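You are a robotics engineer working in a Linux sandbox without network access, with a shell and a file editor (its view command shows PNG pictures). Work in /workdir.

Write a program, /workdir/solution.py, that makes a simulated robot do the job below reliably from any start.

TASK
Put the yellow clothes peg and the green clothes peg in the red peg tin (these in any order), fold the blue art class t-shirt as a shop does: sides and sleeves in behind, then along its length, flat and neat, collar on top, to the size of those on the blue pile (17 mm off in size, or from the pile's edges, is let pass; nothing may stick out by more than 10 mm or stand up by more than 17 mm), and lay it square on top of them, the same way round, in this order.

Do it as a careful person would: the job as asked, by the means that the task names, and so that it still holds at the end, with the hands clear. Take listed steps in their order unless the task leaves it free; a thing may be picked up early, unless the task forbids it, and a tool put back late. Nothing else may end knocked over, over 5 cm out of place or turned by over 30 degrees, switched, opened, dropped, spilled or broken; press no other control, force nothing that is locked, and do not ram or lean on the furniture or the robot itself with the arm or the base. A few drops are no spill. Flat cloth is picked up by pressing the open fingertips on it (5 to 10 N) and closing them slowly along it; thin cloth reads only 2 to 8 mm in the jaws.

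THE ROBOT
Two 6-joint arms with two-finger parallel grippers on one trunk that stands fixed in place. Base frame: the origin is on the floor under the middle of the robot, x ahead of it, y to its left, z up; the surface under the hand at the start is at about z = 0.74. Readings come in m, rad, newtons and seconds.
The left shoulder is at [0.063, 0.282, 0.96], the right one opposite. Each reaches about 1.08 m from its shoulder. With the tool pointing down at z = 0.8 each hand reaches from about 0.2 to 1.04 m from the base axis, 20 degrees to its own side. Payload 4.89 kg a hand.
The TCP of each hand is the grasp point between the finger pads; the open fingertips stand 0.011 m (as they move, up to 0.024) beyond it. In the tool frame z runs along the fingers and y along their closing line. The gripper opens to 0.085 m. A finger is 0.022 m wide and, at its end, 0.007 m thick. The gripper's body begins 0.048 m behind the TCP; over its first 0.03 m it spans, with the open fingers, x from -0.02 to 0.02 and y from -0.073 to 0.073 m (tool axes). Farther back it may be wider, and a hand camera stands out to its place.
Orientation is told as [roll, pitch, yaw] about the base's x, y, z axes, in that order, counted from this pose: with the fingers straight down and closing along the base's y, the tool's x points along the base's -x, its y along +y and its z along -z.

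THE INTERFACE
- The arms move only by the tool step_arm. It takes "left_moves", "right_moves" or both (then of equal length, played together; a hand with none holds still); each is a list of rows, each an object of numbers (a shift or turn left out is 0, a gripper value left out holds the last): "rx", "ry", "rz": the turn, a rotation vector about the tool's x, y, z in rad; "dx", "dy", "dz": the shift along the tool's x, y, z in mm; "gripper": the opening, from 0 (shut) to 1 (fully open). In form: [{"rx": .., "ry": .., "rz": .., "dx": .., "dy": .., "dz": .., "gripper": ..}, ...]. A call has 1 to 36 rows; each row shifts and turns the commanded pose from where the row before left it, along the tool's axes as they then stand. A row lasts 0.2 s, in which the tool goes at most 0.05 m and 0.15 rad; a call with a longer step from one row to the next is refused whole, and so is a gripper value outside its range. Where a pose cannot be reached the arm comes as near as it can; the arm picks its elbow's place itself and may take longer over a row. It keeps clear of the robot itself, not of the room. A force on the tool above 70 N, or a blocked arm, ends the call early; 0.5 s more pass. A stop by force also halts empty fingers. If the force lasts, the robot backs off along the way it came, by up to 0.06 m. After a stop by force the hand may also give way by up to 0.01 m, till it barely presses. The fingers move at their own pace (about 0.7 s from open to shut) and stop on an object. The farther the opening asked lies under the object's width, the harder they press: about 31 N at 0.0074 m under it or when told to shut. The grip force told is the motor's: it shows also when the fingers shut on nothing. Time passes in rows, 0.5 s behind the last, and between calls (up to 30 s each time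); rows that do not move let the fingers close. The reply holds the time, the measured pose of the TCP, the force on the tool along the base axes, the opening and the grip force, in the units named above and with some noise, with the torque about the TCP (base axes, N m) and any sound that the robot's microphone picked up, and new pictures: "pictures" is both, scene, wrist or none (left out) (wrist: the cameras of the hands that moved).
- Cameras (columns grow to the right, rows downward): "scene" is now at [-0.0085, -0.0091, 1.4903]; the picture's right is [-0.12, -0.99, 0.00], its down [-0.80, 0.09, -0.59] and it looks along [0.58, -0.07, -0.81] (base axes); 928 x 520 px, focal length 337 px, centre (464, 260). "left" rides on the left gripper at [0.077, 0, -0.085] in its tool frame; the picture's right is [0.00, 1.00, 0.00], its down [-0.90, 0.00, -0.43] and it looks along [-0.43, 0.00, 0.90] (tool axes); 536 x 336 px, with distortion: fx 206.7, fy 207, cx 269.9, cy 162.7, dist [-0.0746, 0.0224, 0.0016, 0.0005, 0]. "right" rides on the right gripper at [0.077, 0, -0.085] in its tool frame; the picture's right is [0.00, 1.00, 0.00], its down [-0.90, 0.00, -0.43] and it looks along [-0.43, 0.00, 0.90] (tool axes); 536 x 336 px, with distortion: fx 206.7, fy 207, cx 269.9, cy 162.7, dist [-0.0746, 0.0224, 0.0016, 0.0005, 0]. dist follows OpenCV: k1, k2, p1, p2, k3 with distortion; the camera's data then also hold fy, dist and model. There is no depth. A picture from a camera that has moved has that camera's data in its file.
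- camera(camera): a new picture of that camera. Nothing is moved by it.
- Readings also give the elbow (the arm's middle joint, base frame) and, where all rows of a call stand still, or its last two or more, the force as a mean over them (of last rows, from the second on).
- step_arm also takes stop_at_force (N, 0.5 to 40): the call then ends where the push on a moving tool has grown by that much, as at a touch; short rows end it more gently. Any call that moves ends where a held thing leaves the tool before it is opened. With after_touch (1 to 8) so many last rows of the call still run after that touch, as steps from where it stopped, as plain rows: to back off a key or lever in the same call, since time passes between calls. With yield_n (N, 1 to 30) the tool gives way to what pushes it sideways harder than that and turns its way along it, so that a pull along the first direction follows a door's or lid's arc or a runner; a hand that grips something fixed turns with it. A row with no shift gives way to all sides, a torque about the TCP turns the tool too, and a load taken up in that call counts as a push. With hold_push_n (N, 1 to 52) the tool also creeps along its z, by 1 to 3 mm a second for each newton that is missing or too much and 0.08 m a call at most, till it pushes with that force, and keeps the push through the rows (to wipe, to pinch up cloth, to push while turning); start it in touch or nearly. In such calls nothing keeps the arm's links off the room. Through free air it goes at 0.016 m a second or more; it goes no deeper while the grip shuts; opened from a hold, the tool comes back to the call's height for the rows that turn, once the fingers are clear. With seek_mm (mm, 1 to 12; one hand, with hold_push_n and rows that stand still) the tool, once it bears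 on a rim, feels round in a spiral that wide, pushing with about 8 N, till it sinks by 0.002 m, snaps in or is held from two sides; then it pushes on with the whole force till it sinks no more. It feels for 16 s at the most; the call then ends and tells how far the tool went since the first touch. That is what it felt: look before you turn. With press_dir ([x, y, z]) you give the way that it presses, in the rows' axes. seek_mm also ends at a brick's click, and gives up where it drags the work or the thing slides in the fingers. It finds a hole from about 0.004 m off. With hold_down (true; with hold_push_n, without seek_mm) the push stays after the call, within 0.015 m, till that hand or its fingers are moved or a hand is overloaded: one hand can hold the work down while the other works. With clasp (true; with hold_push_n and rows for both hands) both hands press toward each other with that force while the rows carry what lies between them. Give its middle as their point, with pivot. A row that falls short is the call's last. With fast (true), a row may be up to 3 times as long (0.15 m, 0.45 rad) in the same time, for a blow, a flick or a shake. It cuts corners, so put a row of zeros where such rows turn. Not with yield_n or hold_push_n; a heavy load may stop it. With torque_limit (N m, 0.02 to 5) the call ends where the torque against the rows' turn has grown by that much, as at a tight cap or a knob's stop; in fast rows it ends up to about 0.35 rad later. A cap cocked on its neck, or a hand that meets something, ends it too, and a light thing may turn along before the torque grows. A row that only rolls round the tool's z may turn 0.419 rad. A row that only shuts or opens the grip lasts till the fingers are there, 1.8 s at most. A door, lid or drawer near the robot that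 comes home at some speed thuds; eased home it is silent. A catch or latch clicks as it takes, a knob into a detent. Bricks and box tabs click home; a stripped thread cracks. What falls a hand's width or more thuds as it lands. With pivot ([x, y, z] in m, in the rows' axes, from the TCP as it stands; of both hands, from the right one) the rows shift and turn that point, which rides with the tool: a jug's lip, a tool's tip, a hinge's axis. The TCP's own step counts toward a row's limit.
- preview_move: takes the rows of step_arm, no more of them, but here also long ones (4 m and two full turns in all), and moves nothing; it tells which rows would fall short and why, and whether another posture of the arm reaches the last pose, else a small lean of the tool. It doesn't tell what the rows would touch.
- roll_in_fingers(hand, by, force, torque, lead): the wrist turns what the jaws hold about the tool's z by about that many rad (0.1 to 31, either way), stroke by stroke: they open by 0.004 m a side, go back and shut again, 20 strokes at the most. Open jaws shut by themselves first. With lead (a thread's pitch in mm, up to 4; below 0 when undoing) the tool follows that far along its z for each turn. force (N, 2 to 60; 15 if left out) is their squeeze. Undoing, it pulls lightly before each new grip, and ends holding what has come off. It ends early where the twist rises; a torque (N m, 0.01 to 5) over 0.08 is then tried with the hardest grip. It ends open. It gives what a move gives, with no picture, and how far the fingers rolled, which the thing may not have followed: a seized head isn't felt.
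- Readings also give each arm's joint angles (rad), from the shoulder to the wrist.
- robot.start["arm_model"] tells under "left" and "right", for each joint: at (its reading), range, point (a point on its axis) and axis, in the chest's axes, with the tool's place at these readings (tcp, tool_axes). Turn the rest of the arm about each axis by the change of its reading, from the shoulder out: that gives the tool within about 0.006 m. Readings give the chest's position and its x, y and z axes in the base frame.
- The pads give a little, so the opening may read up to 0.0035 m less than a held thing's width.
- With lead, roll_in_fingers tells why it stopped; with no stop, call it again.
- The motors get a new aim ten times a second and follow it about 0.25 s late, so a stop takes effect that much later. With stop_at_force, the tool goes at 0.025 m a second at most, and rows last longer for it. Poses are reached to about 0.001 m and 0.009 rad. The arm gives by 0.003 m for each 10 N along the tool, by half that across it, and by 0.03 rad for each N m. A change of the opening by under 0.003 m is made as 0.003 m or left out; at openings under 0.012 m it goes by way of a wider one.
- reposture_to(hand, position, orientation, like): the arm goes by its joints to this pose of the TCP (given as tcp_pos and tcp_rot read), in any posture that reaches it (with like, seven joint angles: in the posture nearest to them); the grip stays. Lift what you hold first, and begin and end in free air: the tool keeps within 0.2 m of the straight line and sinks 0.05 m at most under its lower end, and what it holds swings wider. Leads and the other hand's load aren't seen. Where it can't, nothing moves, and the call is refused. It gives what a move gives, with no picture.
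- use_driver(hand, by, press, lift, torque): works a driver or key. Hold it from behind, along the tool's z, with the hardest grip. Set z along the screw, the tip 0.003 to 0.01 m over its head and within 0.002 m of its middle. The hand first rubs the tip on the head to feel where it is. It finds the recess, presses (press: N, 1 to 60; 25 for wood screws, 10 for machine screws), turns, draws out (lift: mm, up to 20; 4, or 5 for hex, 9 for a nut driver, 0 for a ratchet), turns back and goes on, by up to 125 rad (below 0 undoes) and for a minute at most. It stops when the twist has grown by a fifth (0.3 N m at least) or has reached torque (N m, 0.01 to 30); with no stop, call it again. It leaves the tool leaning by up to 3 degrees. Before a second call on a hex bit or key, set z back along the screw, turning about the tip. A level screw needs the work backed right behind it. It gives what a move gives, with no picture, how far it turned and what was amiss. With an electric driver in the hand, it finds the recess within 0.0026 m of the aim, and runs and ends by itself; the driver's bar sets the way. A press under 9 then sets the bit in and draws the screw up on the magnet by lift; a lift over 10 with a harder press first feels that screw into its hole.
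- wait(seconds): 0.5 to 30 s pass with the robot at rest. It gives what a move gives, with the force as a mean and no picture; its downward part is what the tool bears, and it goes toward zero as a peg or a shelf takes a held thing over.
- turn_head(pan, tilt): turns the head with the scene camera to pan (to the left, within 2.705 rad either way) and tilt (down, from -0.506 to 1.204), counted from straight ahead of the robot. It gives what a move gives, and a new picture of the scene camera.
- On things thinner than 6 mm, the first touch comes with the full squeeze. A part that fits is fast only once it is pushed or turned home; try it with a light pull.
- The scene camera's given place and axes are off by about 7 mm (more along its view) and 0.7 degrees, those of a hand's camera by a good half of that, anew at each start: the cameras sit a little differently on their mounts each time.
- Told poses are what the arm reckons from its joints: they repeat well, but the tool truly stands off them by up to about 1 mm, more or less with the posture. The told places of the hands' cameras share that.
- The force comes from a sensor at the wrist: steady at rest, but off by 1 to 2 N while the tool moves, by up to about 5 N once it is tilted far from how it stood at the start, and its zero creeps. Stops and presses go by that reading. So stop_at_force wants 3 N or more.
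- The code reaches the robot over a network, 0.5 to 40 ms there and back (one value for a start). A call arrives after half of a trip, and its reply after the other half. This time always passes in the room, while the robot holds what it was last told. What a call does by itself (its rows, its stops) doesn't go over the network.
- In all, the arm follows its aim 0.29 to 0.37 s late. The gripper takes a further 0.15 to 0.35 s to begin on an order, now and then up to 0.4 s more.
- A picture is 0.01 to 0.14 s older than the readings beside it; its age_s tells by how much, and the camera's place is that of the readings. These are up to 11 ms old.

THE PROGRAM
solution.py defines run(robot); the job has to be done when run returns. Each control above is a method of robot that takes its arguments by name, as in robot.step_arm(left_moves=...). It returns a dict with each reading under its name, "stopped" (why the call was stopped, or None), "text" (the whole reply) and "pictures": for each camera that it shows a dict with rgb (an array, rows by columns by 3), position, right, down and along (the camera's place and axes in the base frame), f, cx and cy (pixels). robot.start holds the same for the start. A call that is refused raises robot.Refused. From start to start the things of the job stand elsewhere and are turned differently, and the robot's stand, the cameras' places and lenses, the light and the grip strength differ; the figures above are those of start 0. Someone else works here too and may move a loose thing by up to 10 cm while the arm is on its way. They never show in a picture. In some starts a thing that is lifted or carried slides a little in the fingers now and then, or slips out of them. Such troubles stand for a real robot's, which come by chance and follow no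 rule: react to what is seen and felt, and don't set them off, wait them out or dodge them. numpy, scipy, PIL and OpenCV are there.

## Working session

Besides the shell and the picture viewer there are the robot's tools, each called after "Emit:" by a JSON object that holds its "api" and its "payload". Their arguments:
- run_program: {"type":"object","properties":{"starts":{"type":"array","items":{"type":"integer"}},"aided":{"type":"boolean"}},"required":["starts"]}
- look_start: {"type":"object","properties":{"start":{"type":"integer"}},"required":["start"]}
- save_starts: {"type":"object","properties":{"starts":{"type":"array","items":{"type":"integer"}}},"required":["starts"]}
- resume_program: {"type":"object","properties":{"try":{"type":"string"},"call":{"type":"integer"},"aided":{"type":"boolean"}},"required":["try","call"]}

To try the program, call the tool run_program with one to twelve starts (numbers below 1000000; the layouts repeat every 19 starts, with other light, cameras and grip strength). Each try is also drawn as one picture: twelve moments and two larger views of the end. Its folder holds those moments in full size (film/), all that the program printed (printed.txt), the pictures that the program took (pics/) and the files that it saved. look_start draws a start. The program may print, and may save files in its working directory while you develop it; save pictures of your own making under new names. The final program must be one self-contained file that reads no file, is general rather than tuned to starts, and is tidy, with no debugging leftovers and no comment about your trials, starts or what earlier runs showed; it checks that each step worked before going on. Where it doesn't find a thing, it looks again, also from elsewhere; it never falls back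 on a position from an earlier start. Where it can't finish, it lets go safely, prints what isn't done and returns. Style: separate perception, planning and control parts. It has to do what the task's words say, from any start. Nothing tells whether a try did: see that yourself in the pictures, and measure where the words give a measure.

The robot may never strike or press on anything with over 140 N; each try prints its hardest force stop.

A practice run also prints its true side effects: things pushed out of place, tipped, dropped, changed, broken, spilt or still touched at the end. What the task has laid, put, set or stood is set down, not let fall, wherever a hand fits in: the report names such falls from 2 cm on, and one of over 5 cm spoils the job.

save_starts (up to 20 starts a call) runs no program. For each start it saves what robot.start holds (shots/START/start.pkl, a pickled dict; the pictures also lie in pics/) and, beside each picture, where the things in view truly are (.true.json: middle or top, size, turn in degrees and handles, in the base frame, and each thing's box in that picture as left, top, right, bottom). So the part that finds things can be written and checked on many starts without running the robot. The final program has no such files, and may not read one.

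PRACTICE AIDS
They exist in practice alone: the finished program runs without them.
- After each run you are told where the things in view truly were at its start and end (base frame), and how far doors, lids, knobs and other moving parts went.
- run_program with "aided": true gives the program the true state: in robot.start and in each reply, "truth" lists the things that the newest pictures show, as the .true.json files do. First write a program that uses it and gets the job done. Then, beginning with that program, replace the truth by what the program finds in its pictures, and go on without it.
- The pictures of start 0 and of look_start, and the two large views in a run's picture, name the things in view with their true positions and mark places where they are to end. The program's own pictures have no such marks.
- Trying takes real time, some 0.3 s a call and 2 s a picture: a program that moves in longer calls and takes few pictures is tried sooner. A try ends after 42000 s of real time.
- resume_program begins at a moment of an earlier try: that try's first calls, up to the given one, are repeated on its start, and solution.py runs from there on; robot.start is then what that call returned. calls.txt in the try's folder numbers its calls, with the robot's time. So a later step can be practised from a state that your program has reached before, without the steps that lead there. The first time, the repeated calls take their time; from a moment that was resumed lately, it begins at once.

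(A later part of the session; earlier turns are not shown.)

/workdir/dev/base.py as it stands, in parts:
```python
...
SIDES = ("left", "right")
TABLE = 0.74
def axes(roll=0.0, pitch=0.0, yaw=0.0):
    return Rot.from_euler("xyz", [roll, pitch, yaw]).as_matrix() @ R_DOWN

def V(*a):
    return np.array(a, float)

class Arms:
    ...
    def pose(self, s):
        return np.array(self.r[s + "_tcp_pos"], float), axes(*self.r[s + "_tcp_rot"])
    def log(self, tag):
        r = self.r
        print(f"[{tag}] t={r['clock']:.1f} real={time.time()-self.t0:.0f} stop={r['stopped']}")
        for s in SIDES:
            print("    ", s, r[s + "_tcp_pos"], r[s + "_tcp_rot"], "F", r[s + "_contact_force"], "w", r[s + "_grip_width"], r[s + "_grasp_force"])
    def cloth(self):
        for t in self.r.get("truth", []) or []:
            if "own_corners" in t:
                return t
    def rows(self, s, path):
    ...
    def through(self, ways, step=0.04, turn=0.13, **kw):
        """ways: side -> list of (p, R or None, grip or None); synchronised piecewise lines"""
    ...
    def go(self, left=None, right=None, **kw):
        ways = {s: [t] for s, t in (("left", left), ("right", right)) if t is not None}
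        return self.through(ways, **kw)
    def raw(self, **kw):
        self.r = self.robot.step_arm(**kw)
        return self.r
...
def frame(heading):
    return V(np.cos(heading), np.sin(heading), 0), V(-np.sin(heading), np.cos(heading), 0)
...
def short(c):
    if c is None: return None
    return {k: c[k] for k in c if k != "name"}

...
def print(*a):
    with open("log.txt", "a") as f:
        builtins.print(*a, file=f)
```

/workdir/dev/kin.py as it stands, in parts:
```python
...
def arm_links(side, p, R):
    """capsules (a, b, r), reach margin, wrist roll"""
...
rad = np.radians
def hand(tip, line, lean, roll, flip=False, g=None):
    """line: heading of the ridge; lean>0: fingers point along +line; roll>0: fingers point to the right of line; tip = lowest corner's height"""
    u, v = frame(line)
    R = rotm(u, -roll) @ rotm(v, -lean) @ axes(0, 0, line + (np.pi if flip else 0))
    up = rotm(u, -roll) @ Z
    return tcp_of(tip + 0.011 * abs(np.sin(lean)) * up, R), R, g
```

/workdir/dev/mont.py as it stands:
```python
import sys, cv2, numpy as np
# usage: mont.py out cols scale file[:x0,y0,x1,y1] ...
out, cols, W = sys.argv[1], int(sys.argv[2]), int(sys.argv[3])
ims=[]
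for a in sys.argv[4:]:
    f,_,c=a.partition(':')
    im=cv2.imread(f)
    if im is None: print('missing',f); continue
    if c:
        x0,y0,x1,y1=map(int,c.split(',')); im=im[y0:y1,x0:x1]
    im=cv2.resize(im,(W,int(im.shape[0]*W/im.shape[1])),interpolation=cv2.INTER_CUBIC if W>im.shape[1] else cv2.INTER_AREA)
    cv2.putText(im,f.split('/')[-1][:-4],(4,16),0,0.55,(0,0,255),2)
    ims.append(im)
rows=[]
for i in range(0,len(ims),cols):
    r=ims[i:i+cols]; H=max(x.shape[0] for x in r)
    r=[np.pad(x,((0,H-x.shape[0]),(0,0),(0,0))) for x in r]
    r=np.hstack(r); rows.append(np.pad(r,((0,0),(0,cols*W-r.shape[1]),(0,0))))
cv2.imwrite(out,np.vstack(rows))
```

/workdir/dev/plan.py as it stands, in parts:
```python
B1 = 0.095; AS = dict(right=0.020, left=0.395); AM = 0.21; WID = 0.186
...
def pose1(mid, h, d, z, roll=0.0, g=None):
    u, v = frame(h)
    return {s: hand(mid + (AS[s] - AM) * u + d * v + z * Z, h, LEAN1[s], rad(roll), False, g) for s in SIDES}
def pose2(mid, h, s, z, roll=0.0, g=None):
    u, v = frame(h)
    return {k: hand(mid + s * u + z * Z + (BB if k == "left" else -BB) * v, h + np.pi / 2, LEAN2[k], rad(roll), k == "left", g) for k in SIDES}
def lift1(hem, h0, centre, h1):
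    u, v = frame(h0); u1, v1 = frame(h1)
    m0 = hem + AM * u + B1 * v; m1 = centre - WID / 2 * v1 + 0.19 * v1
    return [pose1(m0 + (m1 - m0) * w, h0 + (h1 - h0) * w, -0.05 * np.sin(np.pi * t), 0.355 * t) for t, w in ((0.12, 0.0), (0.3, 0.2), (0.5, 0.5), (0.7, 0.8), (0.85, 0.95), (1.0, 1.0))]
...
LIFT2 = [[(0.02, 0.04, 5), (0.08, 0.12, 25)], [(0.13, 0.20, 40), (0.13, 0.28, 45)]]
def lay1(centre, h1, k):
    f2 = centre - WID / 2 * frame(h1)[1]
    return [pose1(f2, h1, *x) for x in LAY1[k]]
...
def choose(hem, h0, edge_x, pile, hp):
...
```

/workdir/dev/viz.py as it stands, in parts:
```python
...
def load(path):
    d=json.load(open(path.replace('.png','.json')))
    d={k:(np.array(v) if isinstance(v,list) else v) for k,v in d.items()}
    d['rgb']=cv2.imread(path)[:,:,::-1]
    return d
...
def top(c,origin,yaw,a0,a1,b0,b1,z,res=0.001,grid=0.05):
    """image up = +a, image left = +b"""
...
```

```bash
cd /workdir; cat > dev/e4.py <<'E'
def run(robot):
    A = Arms(robot)
    def thr(ps, tag, **kw):
        A.through({s:[p[s] for p in ps] for s in SIDES}, **kw)
        A.log(tag)
        print("   err", {s: np.round((A.pose(s)[0]-ps[-1][s][0])*1000,1).tolist() for s in SIDES}, short(A.cloth()))
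        if A.r["stopped"] or "short" in A.r["text"]: print([l for l in A.r["text"].split("\n") if "row" in l])
    def pinch(op):
        A.raw(left_moves=[{}]*2, right_moves=[{}]*2, hold_push_n=7); A.log("push")
        g=[dict(gripper=op/0.085*(1-i/4)) for i in range(1,5)]
        A.raw(left_moves=g, right_moves=g, hold_push_n=7, pictures="wrist"); A.log("pinch"); print(short(A.cloth()))
    c = A.cloth()
    oc = np.array(c["own_corners"]); hem = (oc[0]+oc[1])/2; neck = np.array(c["neck"]); hem[2]=TABLE
    h0 = np.arctan2(*(neck-hem)[[1,0]]); u,v=frame(h0)
    for t in robot.start["truth"]:
        if t["name"].startswith("folded") and t["centre"][2]>0.76: pile=V(*t["centre"][:2],0.782); hp=rad(t["yaw"]+90)
        if t["name"]=="peg tin": edge=t["top"][0]-0.39
    _, centre, h1, m = choose(hem,h0,edge,pile,hp); print("plan",centre,np.degrees(h1),m)
    mid0 = hem+AM*u+B1*v; OP=0.034
    thr([pose1(mid0-0.0*v,h0,0,0.10,g=OP), pose1(mid0,h0,0,0.015)], "over")
    thr([pose1(mid0,h0,0,0.002)], "near", step=0.007)
    pinch(OP)
    thr(lift1(hem,h0,centre,h1), "lift", step=0.035, pictures="both")
    for k in range(3): thr(lay1(centre,h1,k), f"lay{k}", step=0.025 if k==0 else 0.02, pictures="both")
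    f2=centre-WID/2*frame(h1)[1]
    thr([pose1(f2,h1,0.176,0.014,54,0.016)]*2, "opened")
    thr([pose1(f2,h1,0.205,0.018,54), pose1(f2,h1,0.23,0.09,30), pose1(f2,h1,0.20,0.22,0)], "away", step=0.035, pictures="both")
    c=A.cloth(); q=np.array(c["corners"]); u1,v1=frame(h1)
    a=(q-centre)@u1; b=(q-centre)@v1; print("strip", np.round(a,3), np.round(b,3))
    oc=np.array(c["own_corners"]); print("own", np.round((oc-centre)@u1,3), np.round((oc-centre)@v1,3))
    a0=np.sort(a)[:2].mean(); mid=centre+(a0+0.207)*u1+b.mean()*v1; OP=0.040
    thr([pose2(mid,h1,0,0.15,g=OP), pose2(mid,h1,0,0.03)], "over2", pictures="both")
    thr([pose2(mid,h1,0,0.004)], "near2", step=0.009)
    pinch(OP)
    for k in range(2): thr([pose2(mid,h1,*x) for x in LIFT2[k]], f"lift2{k}", step=0.025, pictures="both")
    up,vp=frame(hp)
    m0 = mid+0.13*u1+0.28*Z; m1=pile+0.125*up+0.24*Z; n=8
    thr([pose2(m0+(m1-m0)*i/n,h1+(hp-h1)*i/n,0,0,45) for i in range(1,n+1)], "carried", step=0.035, pictures="both")
    thr([pose2(pile,hp,0.11,0.205,45), pose2(pile,hp,0.06,0.16,45), pose2(pile,hp,0.0,0.11,45)], "put1", step=0.02, pictures="both")
    thr([pose2(pile,hp,-0.06,0.05,50), pose2(pile,hp,-0.10,0.012,56)], "put2", step=0.02, pictures="both")
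    thr([pose2(pile,hp,-0.103,0.016,56,0.022)]*2, "opened", pictures="wrist")
    thr([pose2(pile,hp,-0.14,0.02,56), pose2(pile,hp,-0.17,0.10,30), pose2(pile,hp,-0.10,0.22,0)], "away", step=0.035, pictures="both")
    A.through(dict(left=[(V(0.6,0.25,1.05),axes(),0.085)], right=[(pile+V(-0.02,0,0.24),axes(0,0,hp),0.085)]), pictures="both"); A.log("home"); print(short(A.cloth()))
    q=np.array(A.cloth()["corners"]); print("final", np.round((q-pile)@up,3), np.round((q-pile)@vp,3), q[:,2])
E
cat dev/base.py dev/kin.py dev/plan.py dev/e4.py > solution.py
```

```text
(no output)
```

Emit:
{"api": "run_program", "payload": {"starts": [6,13], "aided": true}}

```text
start 6: the program ran to its end; ended at 65 s after 22 calls; force stops 0; side effects: none; picture: runs/005_start6/film.png
truly, at the start (base frame, m): yellow clothes peg middle [0.572, 0.443, 0.748], turned 107.0 degrees; peg tin top [0.81, -0.245, 0.744], turned -90.0 degrees; green clothes peg middle [0.76, 0.544, 0.748], turned 133.0 degrees; blue art class t-shirt middle [0.761, 0.158, 0.742], its own corners (two of the hem, then the upper outer ends) [[0.513, 0.298, 0.742], [0.549, -0.033, 0.742], [0.903, -0.081, 0.743], [0.847, 0.421, 0.743]], the middle of its top edge [0.963, 0.18, 0.742], 100% lying open; folded blue t-shirt middle [0.579, -0.262, 0.771], turned -83.0 degrees; folded blue t-shirt middle [0.59, -0.253, 0.75], turned -86.0 degrees; red peg tin middle [0.81, -0.245, 0.757], turned -90.0 degrees
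truly, at the end (base frame, m): yellow clothes peg middle [0.572, 0.443, 0.748], turned 107.0 degrees; peg tin top [0.81, -0.245, 0.744], turned -90.0 degrees; green clothes peg middle [0.76, 0.544, 0.748], turned 133.0 degrees; blue art class t-shirt middle [0.584, -0.255, 0.795], its own corners (two of the hem, then the upper outer ends) [[0.664, -0.164, 0.784], [0.676, -0.288, 0.788], [0.63, -0.23, 0.787], [0.649, -0.252, 0.794]], the middle of its top edge [0.692, -0.229, 0.781], 30% lying open; folded blue t-shirt middle [0.579, -0.262, 0.771], turned -83.0 degrees; folded blue t-shirt middle [0.59, -0.253, 0.75], turned -86.0 degrees; red peg tin middle [0.81, -0.245, 0.757], turned -90.0 degrees

start 13: the program ran to its end; ended at 63 s after 22 calls; force stops 0; side effects: none; picture: runs/005_start13/film.png
truly, at the start (base frame, m): yellow clothes peg middle [0.618, 0.427, 0.748], turned -30.0 degrees; peg tin top [0.86, -0.245, 0.744], turned -90.0 degrees; green clothes peg middle [0.777, 0.455, 0.748], turned -95.0 degrees; blue art class t-shirt middle [0.767, 0.151, 0.742], its own corners (two of the hem, then the upper outer ends) [[0.526, 0.303, 0.742], [0.546, -0.029, 0.742], [0.897, -0.093, 0.743], [0.866, 0.41, 0.743]], the middle of its top edge [0.97, 0.164, 0.742], 100% lying open; folded blue t-shirt middle [0.618, -0.23, 0.771], turned -86.0 degrees; folded blue t-shirt middle [0.63, -0.224, 0.75], turned -89.0 degrees; red peg tin middle [0.86, -0.245, 0.757], turned -90.0 degrees
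truly, at the end (base frame, m): yellow clothes peg middle [0.618, 0.427, 0.748], turned -30.0 degrees; peg tin top [0.86, -0.245, 0.744], turned -90.0 degrees; green clothes peg middle [0.777, 0.455, 0.748], turned -95.0 degrees; blue art class t-shirt middle [0.612, -0.227, 0.795], its own corners (two of the hem, then the upper outer ends) [[0.705, -0.162, 0.792], [0.707, -0.267, 0.789], [0.658, -0.204, 0.793], [0.676, -0.229, 0.794]], the middle of its top edge [0.721, -0.214, 0.783], 29% lying open; folded blue t-shirt middle [0.618, -0.23, 0.771], turned -86.0 degrees; folded blue t-shirt middle [0.63, -0.224, 0.75], turned -89.0 degrees; red peg tin middle [0.86, -0.245, 0.757], turned -90.0 degrees
```

```bash
cd /workdir; for s in 6 13; do R=runs/005_start$s; grep -e '^plan' -e '^strip' -e '^own' -e '^final' -e "row" $R/log.txt | cut -c1-250; grep -A2 -e '^\[pinch' -e '^\[home' $R/log.txt; grep -A3 -e '^\[lay' -e '^\[away' -e '^\[home' $R/log.txt | grep err | sed 's/.*top_z/top_z/' ; done; ls runs/005_start6/pics | grep scene.png | tr '\n' ' '
```

```text
plan [0.66519042 0.13637787 0.74      ] 70.0 0.043
strip [-0.206 -0.206  0.217  0.204] [ 0.091 -0.096 -0.088  0.089]
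own [-0.21  -0.206  0.137  0.13 ] [ 0.03  -0.026  0.062 -0.031]
["right hand out of reach, approached as far as the arm can: row 7 (row 7: the arm would meet the robot's body; short by 0.019 m and 0.035 rad)"]
["right hand out of reach, approached as far as the arm can: row 1 (row 1: the arm would meet the robot's body; short by 0.039 m and 0.07 rad)"]
["right hand out of reach, approached as far as the arm can: row 1 (row 1: the arm would meet the robot's body; short by 0.024 m and 0.017 rad)"]
final [-0.1   -0.082  0.11   0.085] [ 0.089 -0.09  -0.092  0.128] [0.795 0.792 0.785 0.789]
[pinch] t=13.3 real=82 stop=None
     left [0.9064, 0.2691, 0.7682] [-0.005, -0.436, 0.111] F [-1.6, -0.5, 7.2] w 0.0056 3.2
     right [0.5409, 0.2291, 0.7664] [0.006, -0.003, 0.11] F [1.3, 0.3, 6.6] w 0.0041 25.8
--
[pinch] t=43.8 real=360 stop=None
     left [0.6051, 0.1604, 0.7695] [0.009, -0.441, -0.349] F [0.6, 2.2, 7.6] w 0.0064 15.8
     right [0.7241, 0.116, 0.7697] [0.002, -0.171, 2.796] F [0.7, 0.4, 6.3] w 0.0071 13.4
--
[home] t=65.4 real=587 stop=None
     left [0.5989, 0.2513, 1.0483] [-0.003, 0.004, 0.003] F [0.4, 0.6, -0.8] w 0.0853 0.1
     right [0.5584, -0.262, 1.0215] [-0.002, -0.002, 0.122] F [0.6, 0.5, 0.5] w 0.0853 0.0
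top_z': 0.936, 'own_corners': [[0.686, -0.094, 0.869], [0.628, -0.066, 0.742], [0.655, 0.286, 0.743], [0.795, 0.239, 0.783]], 'lies_open': 0.35, 'neck': [0.847, 0.311, 0.846]}
top_z': 0.824, 'own_corners': [[0.584, -0.059, 0.758], [0.627, -0.067, 0.741], [0.655, 0.286, 0.743], [0.741, 0.25, 0.745]], 'lies_open': 0.38, 'neck': [0.744, 0.344, 0.742]}
top_z': 0.763, 'own_corners': [[0.567, -0.052, 0.742], [0.621, -0.066, 0.741], [0.654, 0.287, 0.741], [0.74, 0.249, 0.745]], 'lies_open': 0.54, 'neck': [0.743, 0.345, 0.742]}
top_z': 0.764, 'own_corners': [[0.565, -0.051, 0.742], [0.619, -0.066, 0.741], [0.654, 0.286, 0.741], [0.739, 0.248, 0.745]], 'lies_open': 0.54, 'neck': [0.742, 0.344, 0.742]}
top_z': 0.83, 'own_corners': [[0.664, -0.164, 0.784], [0.676, -0.288, 0.788], [0.63, -0.23, 0.787], [0.649, -0.252, 0.794]], 'lies_open': 0.3, 'neck': [0.692, -0.229, 0.781]}
plan [0.73157597 0.15691073 0.74      ] 40.0 0.035
strip [-0.204 -0.203  0.221  0.207] [ 0.089 -0.098 -0.087  0.092]
own [-0.207 -0.204  0.135  0.134] [ 0.026 -0.029  0.063 -0.029]
["right hand out of reach, approached as far as the arm can: row 8 (row 8: the arm would meet the robot's body; short by 0.008 m and 0.017 rad)"]
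["right hand out of reach, approached as far as the arm can: row 1 (row 1: the arm would meet the robot's body; short by 0.009 m and 0.017 rad)"]
["right hand out of reach, approached as far as the arm can: row 1 (row 1: the arm would meet the robot's body; short by 0.023 m and 0.0 rad)"]
final [-0.116 -0.102  0.099  0.087] [ 0.079 -0.089 -0.099  0.105] [0.798 0.802 0.802 0.799]
[pinch] t=9.2 real=52 stop=None
     left [0.9157, 0.2551, 0.7683] [-0.002, -0.443, 0.056] F [-1.7, -1.0, 7.0] w 0.0037 20.1
     right [0.5504, 0.2327, 0.7667] [0.005, -0.004, 0.063] F [0.0, 0.6, 7.0] w 0.0041 27.6
--
[pinch] t=39.6 real=329 stop=None
     left [0.6926, 0.2087, 0.7694] [-0.002, -0.438, -0.876] F [-1.4, -0.8, 7.5] w 0.0059 16.5
     right [0.7748, 0.1118, 0.7699] [-0.007, -0.173, 2.274] F [-0.3, 0.2, 6.1] w 0.007 14.3
--
[home] t=62.5 real=584 stop=None
     left [0.5978, 0.252, 1.0476] [-0.007, -0.001, 0.005] F [0.1, -0.6, 0.3] w 0.0851 0.1
     right [0.5981, -0.229, 1.022] [0.002, 0.005, 0.07] F [0.0, -0.4, 0.3] w 0.0851 0.1
top_z': 0.935, 'own_corners': [[0.637, -0.054, 0.87], [0.597, 0.0, 0.742], [0.798, 0.289, 0.743], [0.899, 0.179, 0.785]], 'lies_open': 0.35, 'neck': [0.979, 0.214, 0.846]}
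top_z': 0.825, 'own_corners': [[0.565, 0.031, 0.758], [0.597, 0.0, 0.741], [0.798, 0.289, 0.743], [0.857, 0.218, 0.745]], 'lies_open': 0.4, 'neck': [0.912, 0.29, 0.742]}
top_z': 0.762, 'own_corners': [[0.553, 0.043, 0.742], [0.594, 0.002, 0.741], [0.795, 0.292, 0.741], [0.853, 0.22, 0.745]], 'lies_open': 0.54, 'neck': [0.904, 0.298, 0.742]}
top_z': 0.763, 'own_corners': [[0.556, 0.044, 0.742], [0.594, 0.004, 0.741], [0.795, 0.292, 0.741], [0.853, 0.221, 0.745]], 'lies_open': 0.54, 'neck': [0.903, 0.3, 0.742]}
top_z': 0.816, 'own_corners': [[0.705, -0.162, 0.792], [0.707, -0.267, 0.789], [0.658, -0.204, 0.793], [0.676, -0.229, 0.794]], 'lies_open': 0.29, 'neck': [0.721, -0.214, 0.783]}
000_scene.png 007_scene.png 008_scene.png 009_scene.png 010_scene.png 012_scene.png 013_scene.png 018_scene.png 019_scene.png 020_scene.png 021_scene.png 022_scene.png 024_scene.png 025_scene.png 
```

View /workdir/runs/005_start6/film.png

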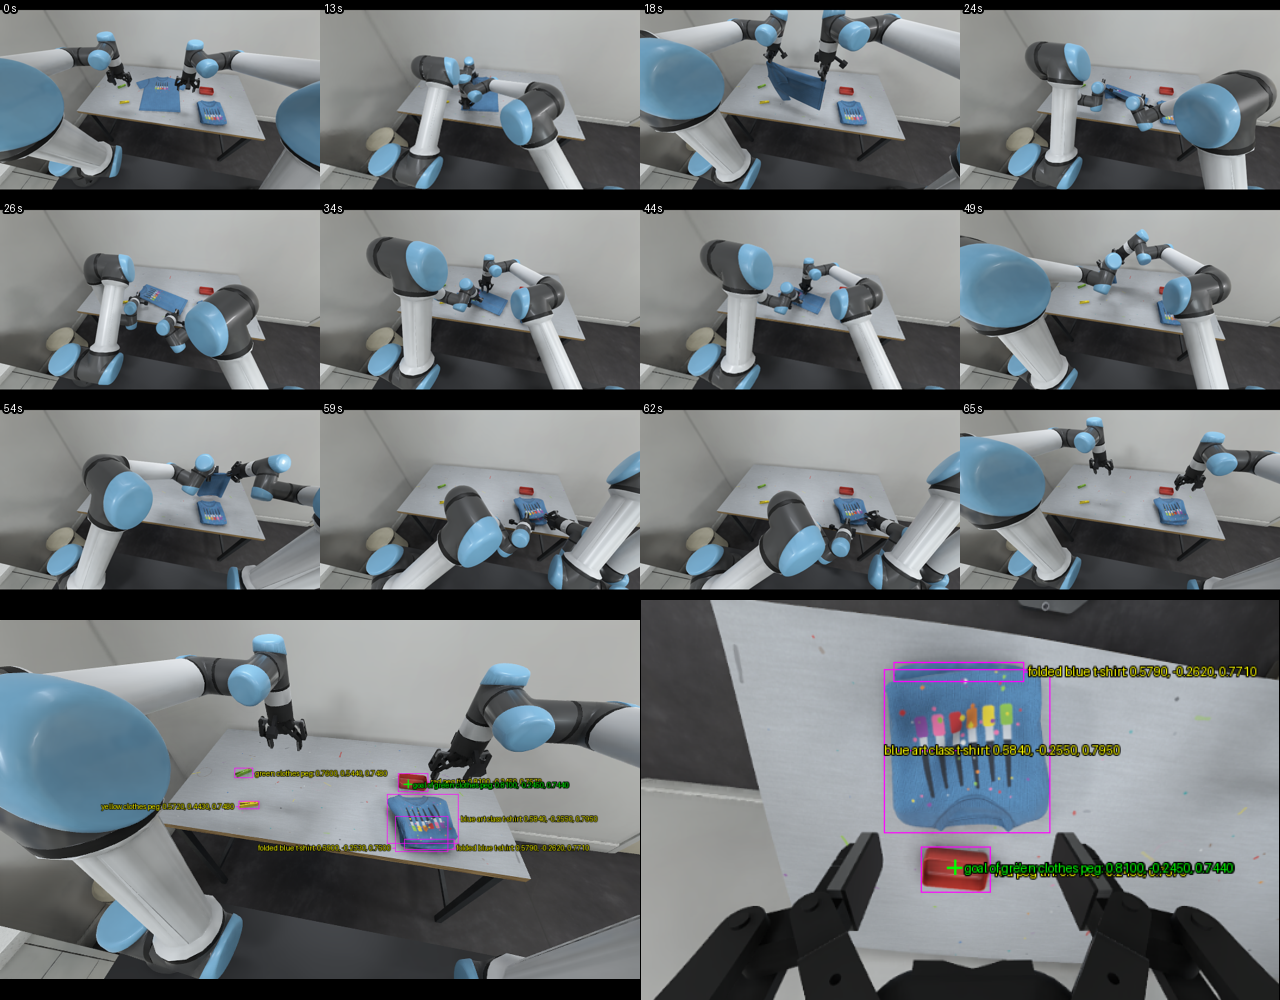

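```bash
cd /workdir; P=runs/005_start13/pics; Q=runs/005_start6/pics; python3 dev/mont.py view/a.png 4 480 $P/007_scene.png:330,60,630,270 $P/013_right.png $P/017_left.png $P/017_right.png $P/018_left.png $P/018_right.png $P/019_left.png $P/019_right.png $P/020_left.png $P/020_right.png $P/021_left.png $P/021_right.png $P/022_left.png $P/022_right.png $P/025_right.png:150,20,400,220 $Q/025_right.png:150,20,400,220; ls $P | grep png | tr '\n' ' '
```

```text
missing runs/005_start13/pics/013_right.png
missing runs/005_start13/pics/025_right.png
000_left.png 000_right.png 000_scene.png 005_left.png 005_right.png 006_left.png 006_right.png 006_scene.png 007_left.png 007_right.png 007_scene.png 008_left.png 008_right.png 008_scene.png 009_left.png 009_right.png 009_scene.png 011_left.png 011_right.png 011_scene.png 012_left.png 012_right.png 012_scene.png 015_left.png 015_right.png 017_left.png 017_right.png 017_scene.png 018_left.png 018_right.png 018_scene.png 019_left.png 019_right.png 019_scene.png 020_left.png 020_right.png 020_scene.png 021_left.png 021_right.png 021_scene.png 022_left.png 022_right.png 023_left.png 023_right.png 023_scene.png 024_left.png 024_right.png 024_scene.png [ WARN:0@0.038] global loadsave.cpp:275 findDecoder imread_('runs/005_start13/pics/013_right.png'): can't open/read file: check file path/integrity
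[ WARN:0@0.137] global loadsave.cpp:275 findDecoder imread_('runs/005_start13/pics/025_right.png'): can't open/read file: check file path/integrity
```

View /workdir/view/a.png

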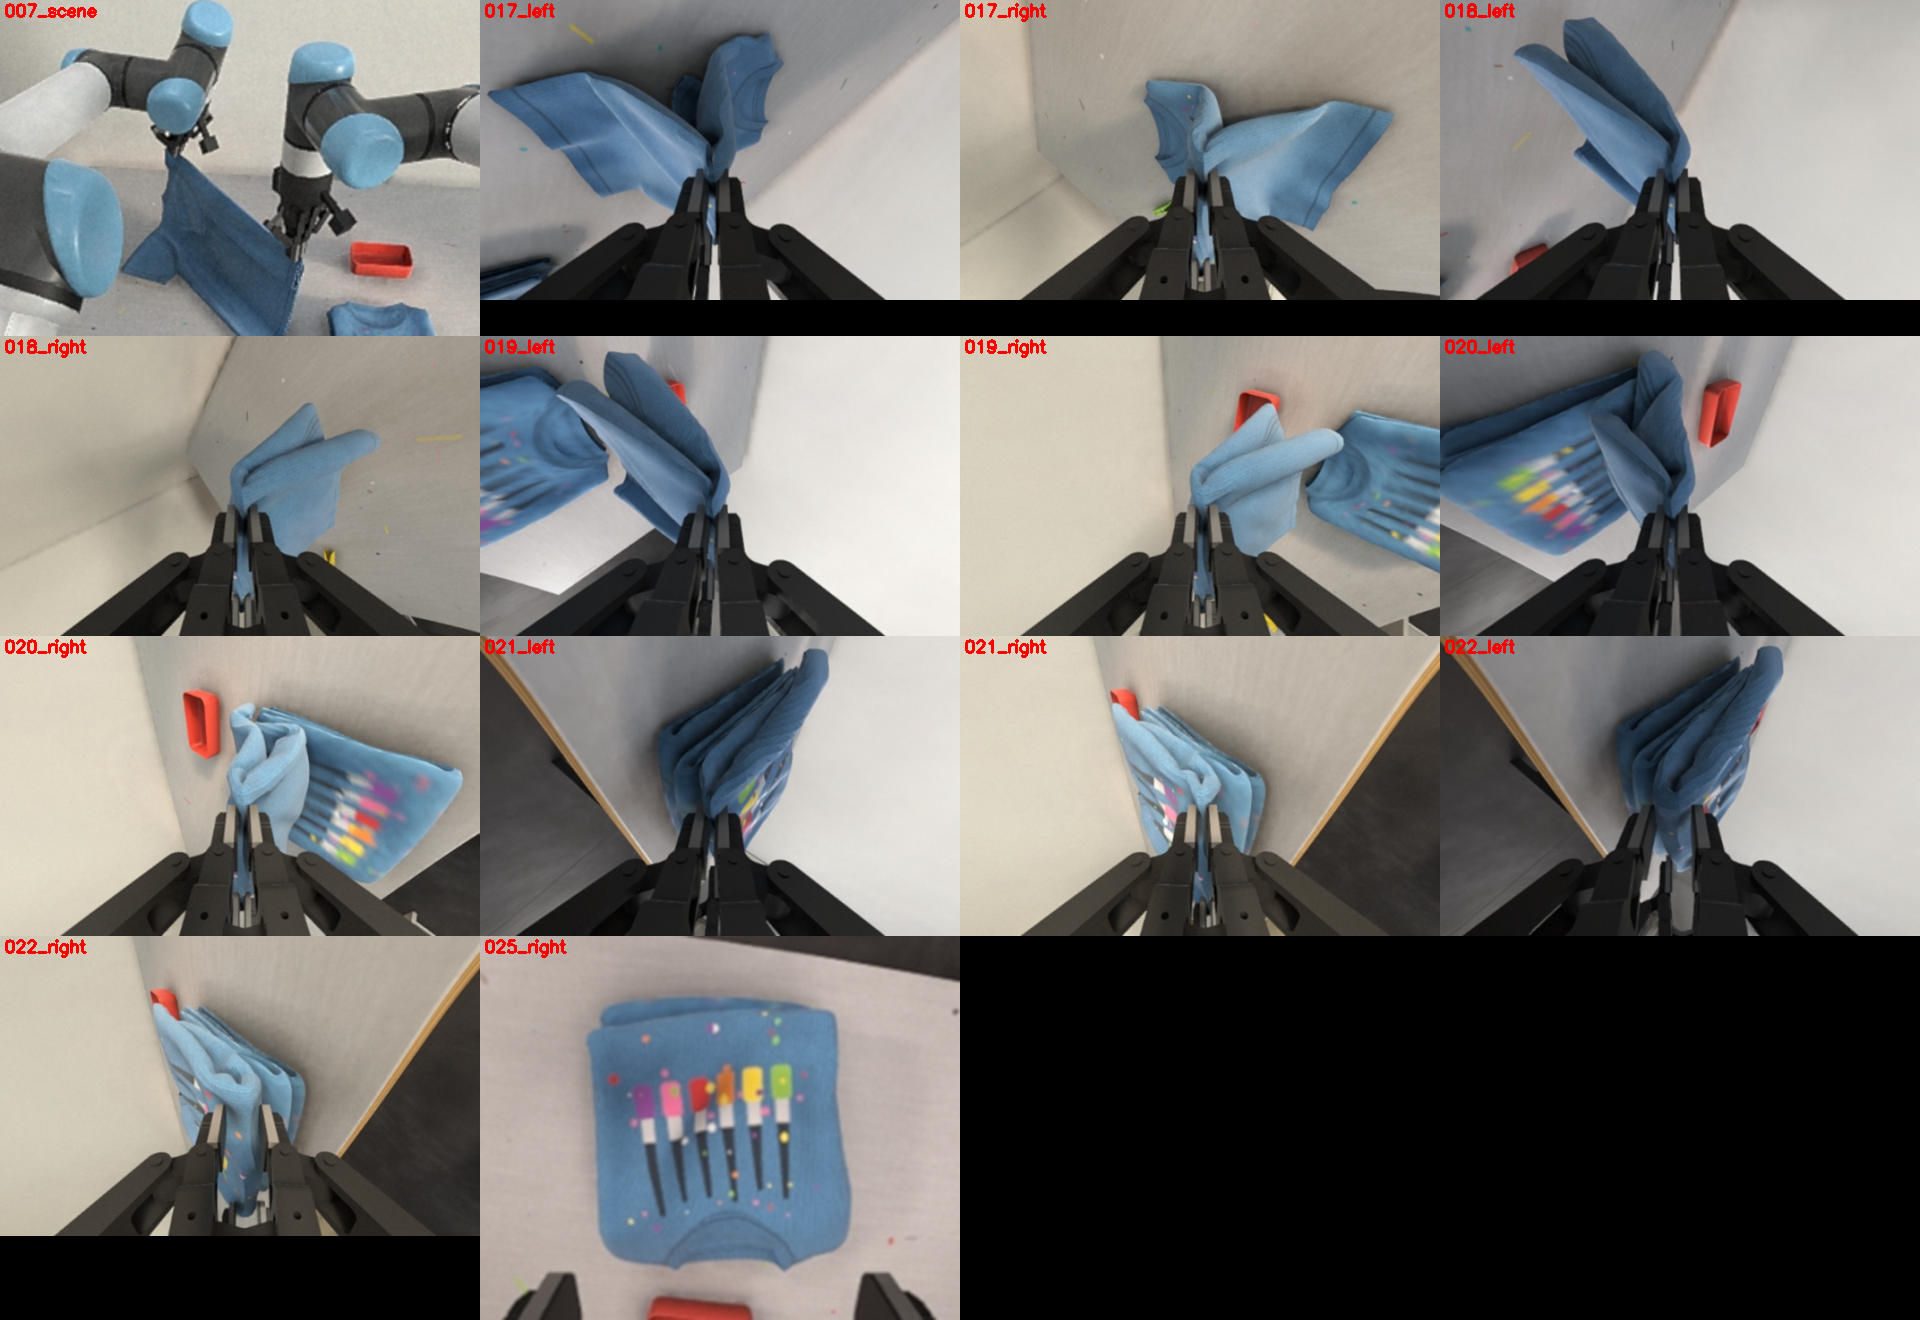

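```bash
cd /workdir; python3 - <<'E'
import sys; sys.path.insert(0,'dev')
from viz import *
a=top(load('runs/005_start13/pics/024_right.png'),(0.618,-0.23),np.radians(4),-0.15,0.15,-0.15,0.15,0.798,0.0006)
b=top(load('runs/005_start6/pics/025_right.png'),(0.579,-0.262),np.radians(7),-0.15,0.15,-0.15,0.15,0.798,0.0006)
def crop(f,x0,y0,x1,y1,w=500,h=500):
    im=cv2.imread(f)[y0:y1,x0:x1]; return cv2.resize(im,(w,h),interpolation=cv2.INTER_CUBIC)
c=crop('runs/005_start6/pics/025_scene.png',540,240,680,380)
r1=np.hstack([a[:500,:500],b[:500,:500],c])
P='runs/005_start13/pics/'
r2=np.hstack([crop(P+'011_left.png',100,0,436,336),crop(P+'012_left.png',100,0,436,336),crop(P+'015_left.png',100,0,436,336)])
cv2.imwrite('view/a.png',np.vstack([r1,r2]))
E
grep -A3 -e '^\[lift2' -e '^\[carried' -e '^\[put' -e '^\[opened' runs/005_start13/log.txt | grep -e err | sed 's/.*own_corners/own/' | tail -6
```

```text
own': [[0.682, 0.152, 0.742], [0.712, 0.114, 0.742], [0.778, 0.272, 0.742], [0.844, 0.208, 0.749]], 'lies_open': 0.33, 'neck': [0.892, 0.293, 0.742]}
own': [[0.803, 0.283, 0.819], [0.862, 0.215, 0.821], [0.814, 0.258, 0.866], [0.848, 0.246, 0.871]], 'lies_open': 0.11, 'neck': [0.86, 0.274, 0.824]}
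own': [[0.741, -0.166, 0.821], [0.748, -0.262, 0.823], [0.738, -0.195, 0.868], [0.758, -0.221, 0.872]], 'lies_open': 0.11, 'neck': [0.783, -0.209, 0.827]}
own': [[0.719, -0.163, 0.783], [0.721, -0.262, 0.785], [0.671, -0.202, 0.786], [0.702, -0.219, 0.786]], 'lies_open': 0.19, 'neck': [0.74, -0.213, 0.749]}
own': [[0.705, -0.163, 0.792], [0.707, -0.268, 0.789], [0.657, -0.204, 0.793], [0.676, -0.23, 0.794]], 'lies_open': 0.29, 'neck': [0.721, -0.215, 0.783]}
own': [[0.705, -0.162, 0.792], [0.707, -0.267, 0.789], [0.658, -0.204, 0.793], [0.676, -0.229, 0.794]], 'lies_open': 0.29, 'neck': [0.721, -0.214, 0.783]}
```

View /workdir/view/a.png

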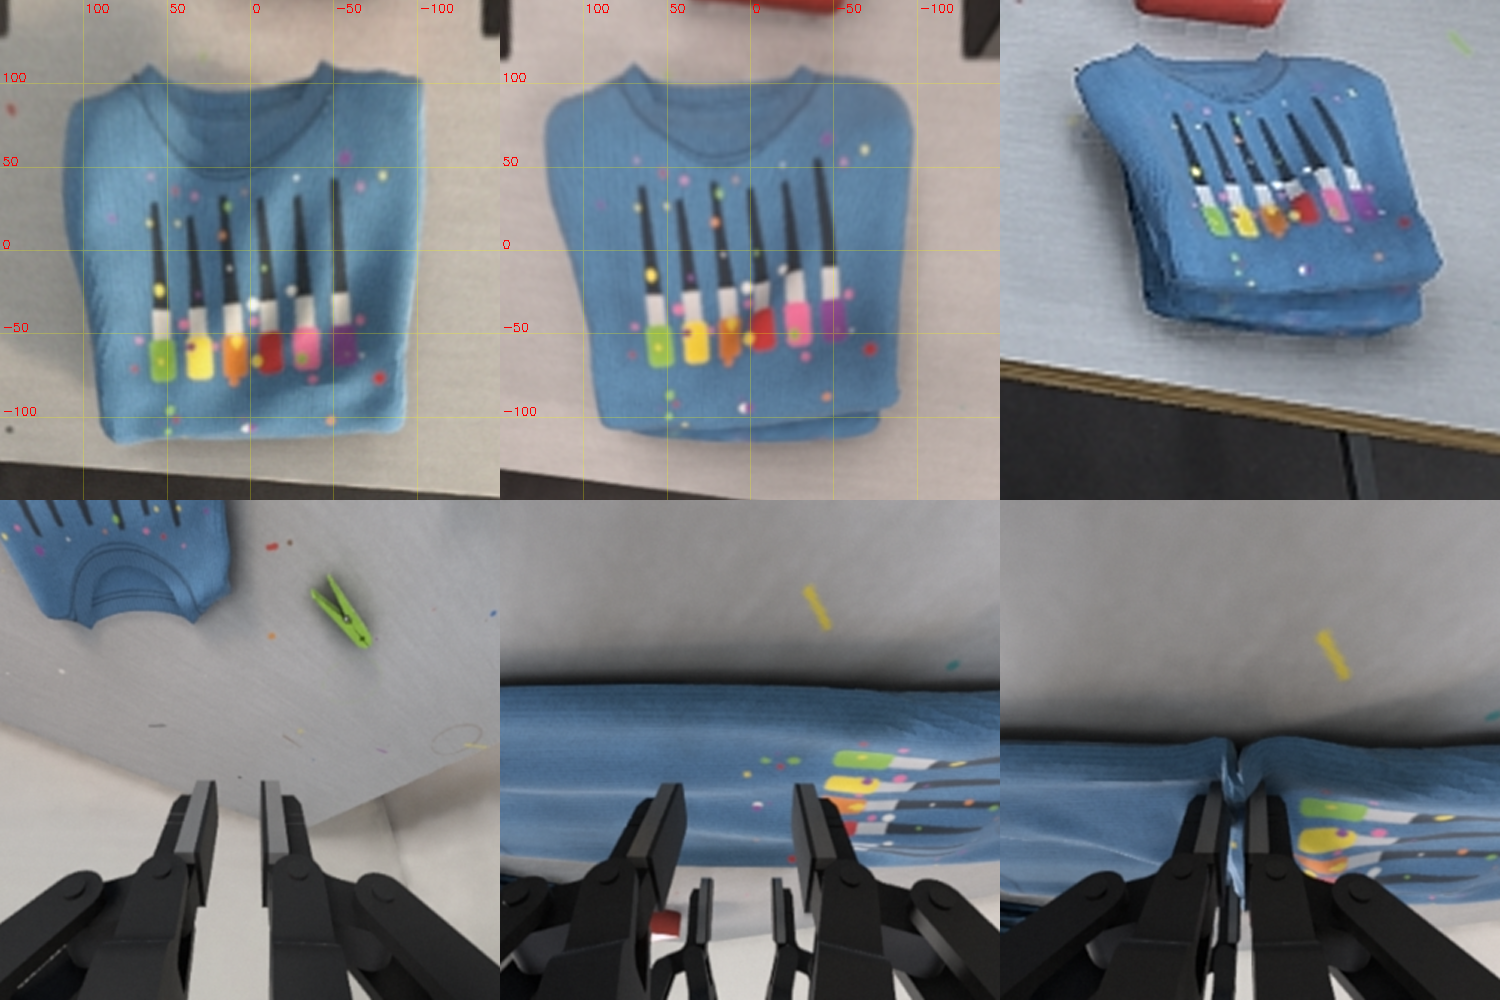

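```bash
cd /workdir; cat > dev/e5.py <<'E'
def run(robot):
    A = Arms(robot)
    A.go(left=(V(0.55,0.45,1.05),axes(),None), right=(V(0.6,-0.4,1.0),axes(0,0,np.pi/2),None))
    first=True
    for x,y in ((0.37,-0.45),(0.37,-0.30),(0.43,-0.54),(0.43,-0.43),(0.47,-0.33),(0.47,-0.24)):
        for lean in (0,10,25,40):
            res=[]
            for roll in (10,20,30,40,50,60):
                p,R,_=hand(V(x,y,0.792),np.pi/2,rad(lean),rad(roll))
                r=robot.preview_move(right_moves=A.rows("right",[(p+V(0.1,0,0.1),R,None),(p,R,None)]))
                if first: print(r.keys(), r["text"]); first=False
                t=r["text"]
                caps=arm_links("right",p,R)[0]
                res.append((roll, "X" if "short" in t and "would" in t else "ok"))
                with open("probe.txt","a") as f: builtins.print(x,y,lean,roll,repr(t),file=f)
            print(x,y,lean,res)
E
cat dev/base.py dev/kin.py dev/plan.py dev/e5.py > solution.py
```

```text
(no output)
```

Emit:
{"api": "run_program", "payload": {"starts": [0]}}

```text
start 0: the program ran to its end; ended at 4 s after 145 calls; force stops 0; side effects: none; picture: runs/006_start0/film.png
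truly, at the start (base frame, m): yellow clothes peg middle [0.54, 0.363, 0.748], turned -123.0 degrees; peg tin top [0.71, -0.445, 0.744], turned -90.0 degrees; green clothes peg middle [0.496, 0.155, 0.748], turned 21.0 degrees; blue art class t-shirt middle [0.606, -0.039, 0.742], its own corners (two of the hem, then the upper outer ends) [[0.358, 0.102, 0.742], [0.393, -0.229, 0.742], [0.747, -0.278, 0.743], [0.694, 0.224, 0.743]], the middle of its top edge [0.808, -0.018, 0.742], 100% lying open; red peg tin middle [0.71, -0.445, 0.757], turned -90.0 degrees; folded blue t-shirt middle [0.494, -0.389, 0.771], turned -82.0 degrees; folded blue t-shirt middle [0.506, -0.379, 0.75], turned -85.0 degrees
truly, at the end (base frame, m): yellow clothes peg middle [0.54, 0.363, 0.748], turned -123.0 degrees; peg tin top [0.71, -0.445, 0.744], turned -90.0 degrees; green clothes peg middle [0.496, 0.155, 0.748], turned 21.0 degrees; blue art class t-shirt middle [0.606, -0.039, 0.742], its own corners (two of the hem, then the upper outer ends) [[0.358, 0.102, 0.742], [0.393, -0.229, 0.742], [0.747, -0.278, 0.743], [0.694, 0.224, 0.743]], the middle of its top edge [0.808, -0.018, 0.742], 100% lying open; folded blue t-shirt middle [0.494, -0.389, 0.771], turned -82.0 degrees; folded blue t-shirt middle [0.506, -0.379, 0.75], turned -85.0 degrees; red peg tin middle [0.71, -0.445, 0.757], turned -90.0 degrees
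```

```bash
cd /workdir; R=$(ls -d runs/*_start0 | tail -1); head -c 900 $R/log.txt; echo; sed -n '1p;4p;6p' $R/probe.txt | cut -c1-500; tail -3 $R/calls.txt
```

```text
dict_keys(['stopped', 'text', 'every row is in reach', 'pictures']) every row is in reach
0.37 -0.45 0 [(10, 'ok'), (20, 'X'), (30, 'X'), (40, 'X'), (50, 'X'), (60, 'X')]
0.37 -0.45 10 [(10, 'ok'), (20, 'X'), (30, 'X'), (40, 'X'), (50, 'X'), (60, 'X')]
0.37 -0.45 25 [(10, 'ok'), (20, 'ok'), (30, 'X'), (40, 'X'), (50, 'X'), (60, 'X')]
0.37 -0.45 40 [(10, 'ok'), (20, 'ok'), (30, 'X'), (40, 'X'), (50, 'X'), (60, 'X')]
0.37 -0.3 0 [(10, 'ok'), (20, 'X'), (30, 'X'), (40, 'X'), (50, 'X'), (60, 'X')]
0.37 -0.3 10 [(10, 'ok'), (20, 'X'), (30, 'X'), (40, 'X'), (50, 'X'), (60, 'X')]
0.37 -0.3 25 [(10, 'ok'), (20, 'X'), (30, 'X'), (40, 'X'), (50, 'X'), (60, 'X')]
0.37 -0.3 40 [(10, 'ok'), (20, 'X'), (30, 'X'), (40, 'X'), (50, 'X'), (60, 'X')]
0.43 -0.54 0 [(10, 'ok'), (20, 'ok'), (30, 'X'), (40, 'X'), (50, 'X'), (60, 'X')]
0.43 -0.54 10 [(10, 'ok'), (20, 'ok'), (30, 'ok'), (40, 'X'), (50, 'X'), (60
0.37 -0.45 0 10 'every row is in reach'
0.37 -0.45 0 40 "right hand would fall short: row 1, 2 (row 1: the arm would meet the robot's body; short by 0.004 m and 0.017 rad; no clear posture reaches the last pose from here; it does with the tool turned by [0.0, 0.262, 0.0] rad about the base axes)"
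0.37 -0.45 0 60 "right hand would fall short: row 1, 2 (row 1: the arm would meet the robot's body; short by 0.044 m and 0.262 rad; no clear posture reaches the last pose from here)"
143 4.2 s preview_move
144 4.2 s preview_move
145 4.2 s preview_move
```

```bash
cd /workdir; cat > /tmp/t.py <<'E'
exec(open('dev/base.py').read().split('import builtins')[0]); exec(open('dev/kin.py').read())
np.set_printoptions(precision=3,suppress=True,legacy='1.25')
import re,collections
D=collections.OrderedDict()
for l in open('runs/006_start0/probe.txt'):
    x,y,lean,roll,t=l.split(' ',4); D.setdefault((float(x),float(y),int(lean)),[]).append((int(roll),t))
for (x,y,lean),v in D.items():
    ok=[r for r,t in v if 'every' in t]; bad=[(r,t) for r,t in v if 'every' not in t]
    s=''
    for r in (max(ok),bad[0][0] if bad else 60):
        p,R,_=hand(V(x,y,0.792),np.pi/2,rad(lean),rad(r)); c=arm_links('right',p,R)[0]
        s+=f' {r}: K0 {c[4][0]} K {c[4][1]}'
    print(x,y,lean,s, re.search(r'would meet ([^;]*)|\(row \d: ([^;]*)',bad[0][1]).group(0)[8:] if bad else '')
E
python3 /tmp/t.py
python3 - <<'E'
import sys; sys.path.insert(0,'dev')
from viz import *
cv2.imwrite('view/a.png',np.hstack([top(load('shots/%d/pics/000_scene.png'%s),(0,0),0,-0.05,0.55,-0.7,0.7,0.797,0.002,0.1) for s in (0,12)]))
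E
```

```text
0.37 -0.45 0  10: K0 [ 0.156 -0.508  1.04 ] K [ 0.245 -0.391  1.04 ] 20: K0 [ 0.107 -0.485  1.017] K [ 0.211 -0.381  1.017] the arm would meet the robot's body
0.37 -0.45 10  10: K0 [ 0.149 -0.529  1.052] K [ 0.254 -0.425  1.052] 20: K0 [ 0.102 -0.501  1.034] K [ 0.222 -0.415  1.034] the arm would meet the robot's body
0.37 -0.45 25  20: K0 [ 0.111 -0.545  1.049] K [ 0.241 -0.477  1.049] 30: K0 [ 0.078 -0.518  1.036] K [ 0.218 -0.472  1.036] the arm would meet the robot's body
0.37 -0.45 40  20: K0 [ 0.13  -0.606  1.045] K [ 0.264 -0.545  1.045] 30: K0 [ 0.1   -0.589  1.034] K [ 0.24  -0.545  1.034] joint 6 at its end (1 is at the shoulder)
0.37 -0.3 0  10: K0 [ 0.218 -0.441  1.037] K [ 0.225 -0.295  1.037] 20: K0 [ 0.176 -0.441  1.008] K [ 0.185 -0.294  1.008] the arm would meet the robot's body
0.37 -0.3 10  10: K0 [ 0.193 -0.466  1.039] K [ 0.228 -0.323  1.039] 20: K0 [ 0.146 -0.459  1.012] K [ 0.188 -0.319  1.012] the arm would meet the robot's body
0.37 -0.3 25  10: K0 [ 0.17  -0.494  1.041] K [ 0.24  -0.365  1.041] 20: K0 [ 0.12  -0.477  1.021] K [ 0.203 -0.356  1.021] the arm would meet the robot's body
0.37 -0.3 40  10: K0 [ 0.168 -0.526  1.037] K [ 0.262 -0.412  1.037] 20: K0 [ 0.128 -0.507  1.026] K [ 0.232 -0.404  1.026] the arm would meet the robot's body
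0.43 -0.54 0  20: K0 [ 0.164 -0.562  1.019] K [ 0.276 -0.466  1.019] 30: K0 [ 0.122 -0.54   0.992] K [ 0.245 -0.46   0.992] the arm would meet the robot's body
0.43 -0.54 10  30: K0 [ 0.122 -0.566  1.012] K [ 0.252 -0.498  1.012] 40: K0 [ 0.089 -0.541  0.988] K [ 0.227 -0.492  0.988] the arm would meet the robot's body
0.43 -0.54 25  30: K0 [ 0.134 -0.622  1.03 ] K [ 0.269 -0.564  1.03 ] 40: K0 [ 0.104 -0.605  1.012] K [ 0.244 -0.562  1.012] joint 6 at its end (1 is at the shoulder)
0.43 -0.54 40  20: K0 [ 0.189 -0.702  1.044] K [ 0.32  -0.636  1.044] 30: K0 [ 0.157 -0.69   1.031] K [ 0.293 -0.634  1.031] joint 6 at its end (1 is at the shoulder)
0.43 -0.43 0  20: K0 [ 0.182 -0.508  1.012] K [ 0.257 -0.381  1.012] 30: K0 [ 0.136 -0.493  0.98 ] K [ 0.224 -0.376  0.98 ] the arm would meet the robot's body
0.43 -0.43 10  20: K0 [ 0.17  -0.527  1.024] K [ 0.263 -0.414  1.024] 30: K0 [ 0.125 -0.507  0.996] K [ 0.231 -0.406  0.996] the arm would meet the robot's body
0.43 -0.43 25  30: K0 [ 0.13  -0.544  1.016] K [ 0.251 -0.461  1.016] 40: K0 [ 0.096 -0.521  0.996] K [ 0.228 -0.454  0.996] the arm would meet the robot's body
0.43 -0.43 40  30: K0 [ 0.153 -0.601  1.022] K [ 0.279 -0.525  1.022] 40: K0 [ 0.125 -0.588  1.007] K [ 0.258 -0.525  1.007] joint 6 at its end (1 is at the shoulder)
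0.47 -0.33 0  30: K0 [ 0.227 -0.461  0.973] K [ 0.251 -0.316  0.973] 40: K0 [ 0.195 -0.46   0.932] K [ 0.223 -0.315  0.932] the arm would meet the robot's body
0.47 -0.33 10  30: K0 [ 0.204 -0.485  0.978] K [ 0.253 -0.346  0.978] 40: K0 [ 0.167 -0.479  0.938] K [ 0.224 -0.344  0.938] the arm would meet the robot's body
0.47 -0.33 25  30: K0 [ 0.186 -0.515  0.985] K [ 0.264 -0.39   0.985] 40: K0 [ 0.147 -0.502  0.951] K [ 0.236 -0.385  0.951] the arm would meet the robot's body
0.47 -0.33 40  40: K0 [ 0.161 -0.537  0.97 ] K [ 0.264 -0.432  0.97 ] 50: K0 [ 0.133 -0.524  0.947] K [ 0.244 -0.427  0.947] the arm would meet the robot's body
0.47 -0.24 0  50: K0 [ 0.233 -0.397  0.887] K [ 0.203 -0.253  0.887] 60: K0 [ 0.224 -0.395  0.839] K [ 0.19  -0.252  0.839] the arm would meet the robot's body
0.47 -0.24 10  40: K0 [ 0.224 -0.433  0.93 ] K [ 0.224 -0.286  0.93 ] 50: K0 [ 0.203 -0.433  0.885] K [ 0.204 -0.286  0.885] the arm would meet the robot's body
0.47 -0.24 25  30: K0 [ 0.223 -0.473  0.965] K [ 0.258 -0.331  0.965] 40: K0 [ 0.191 -0.471  0.926] K [ 0.231 -0.329  0.926] the arm would meet the robot's body
0.47 -0.24 40  30: K0 [ 0.214 -0.504  0.962] K [ 0.274 -0.37   0.962] 40: K0 [ 0.181 -0.497  0.93 ] K [ 0.248 -0.366  0.93 ] the arm would meet the robot's body
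```

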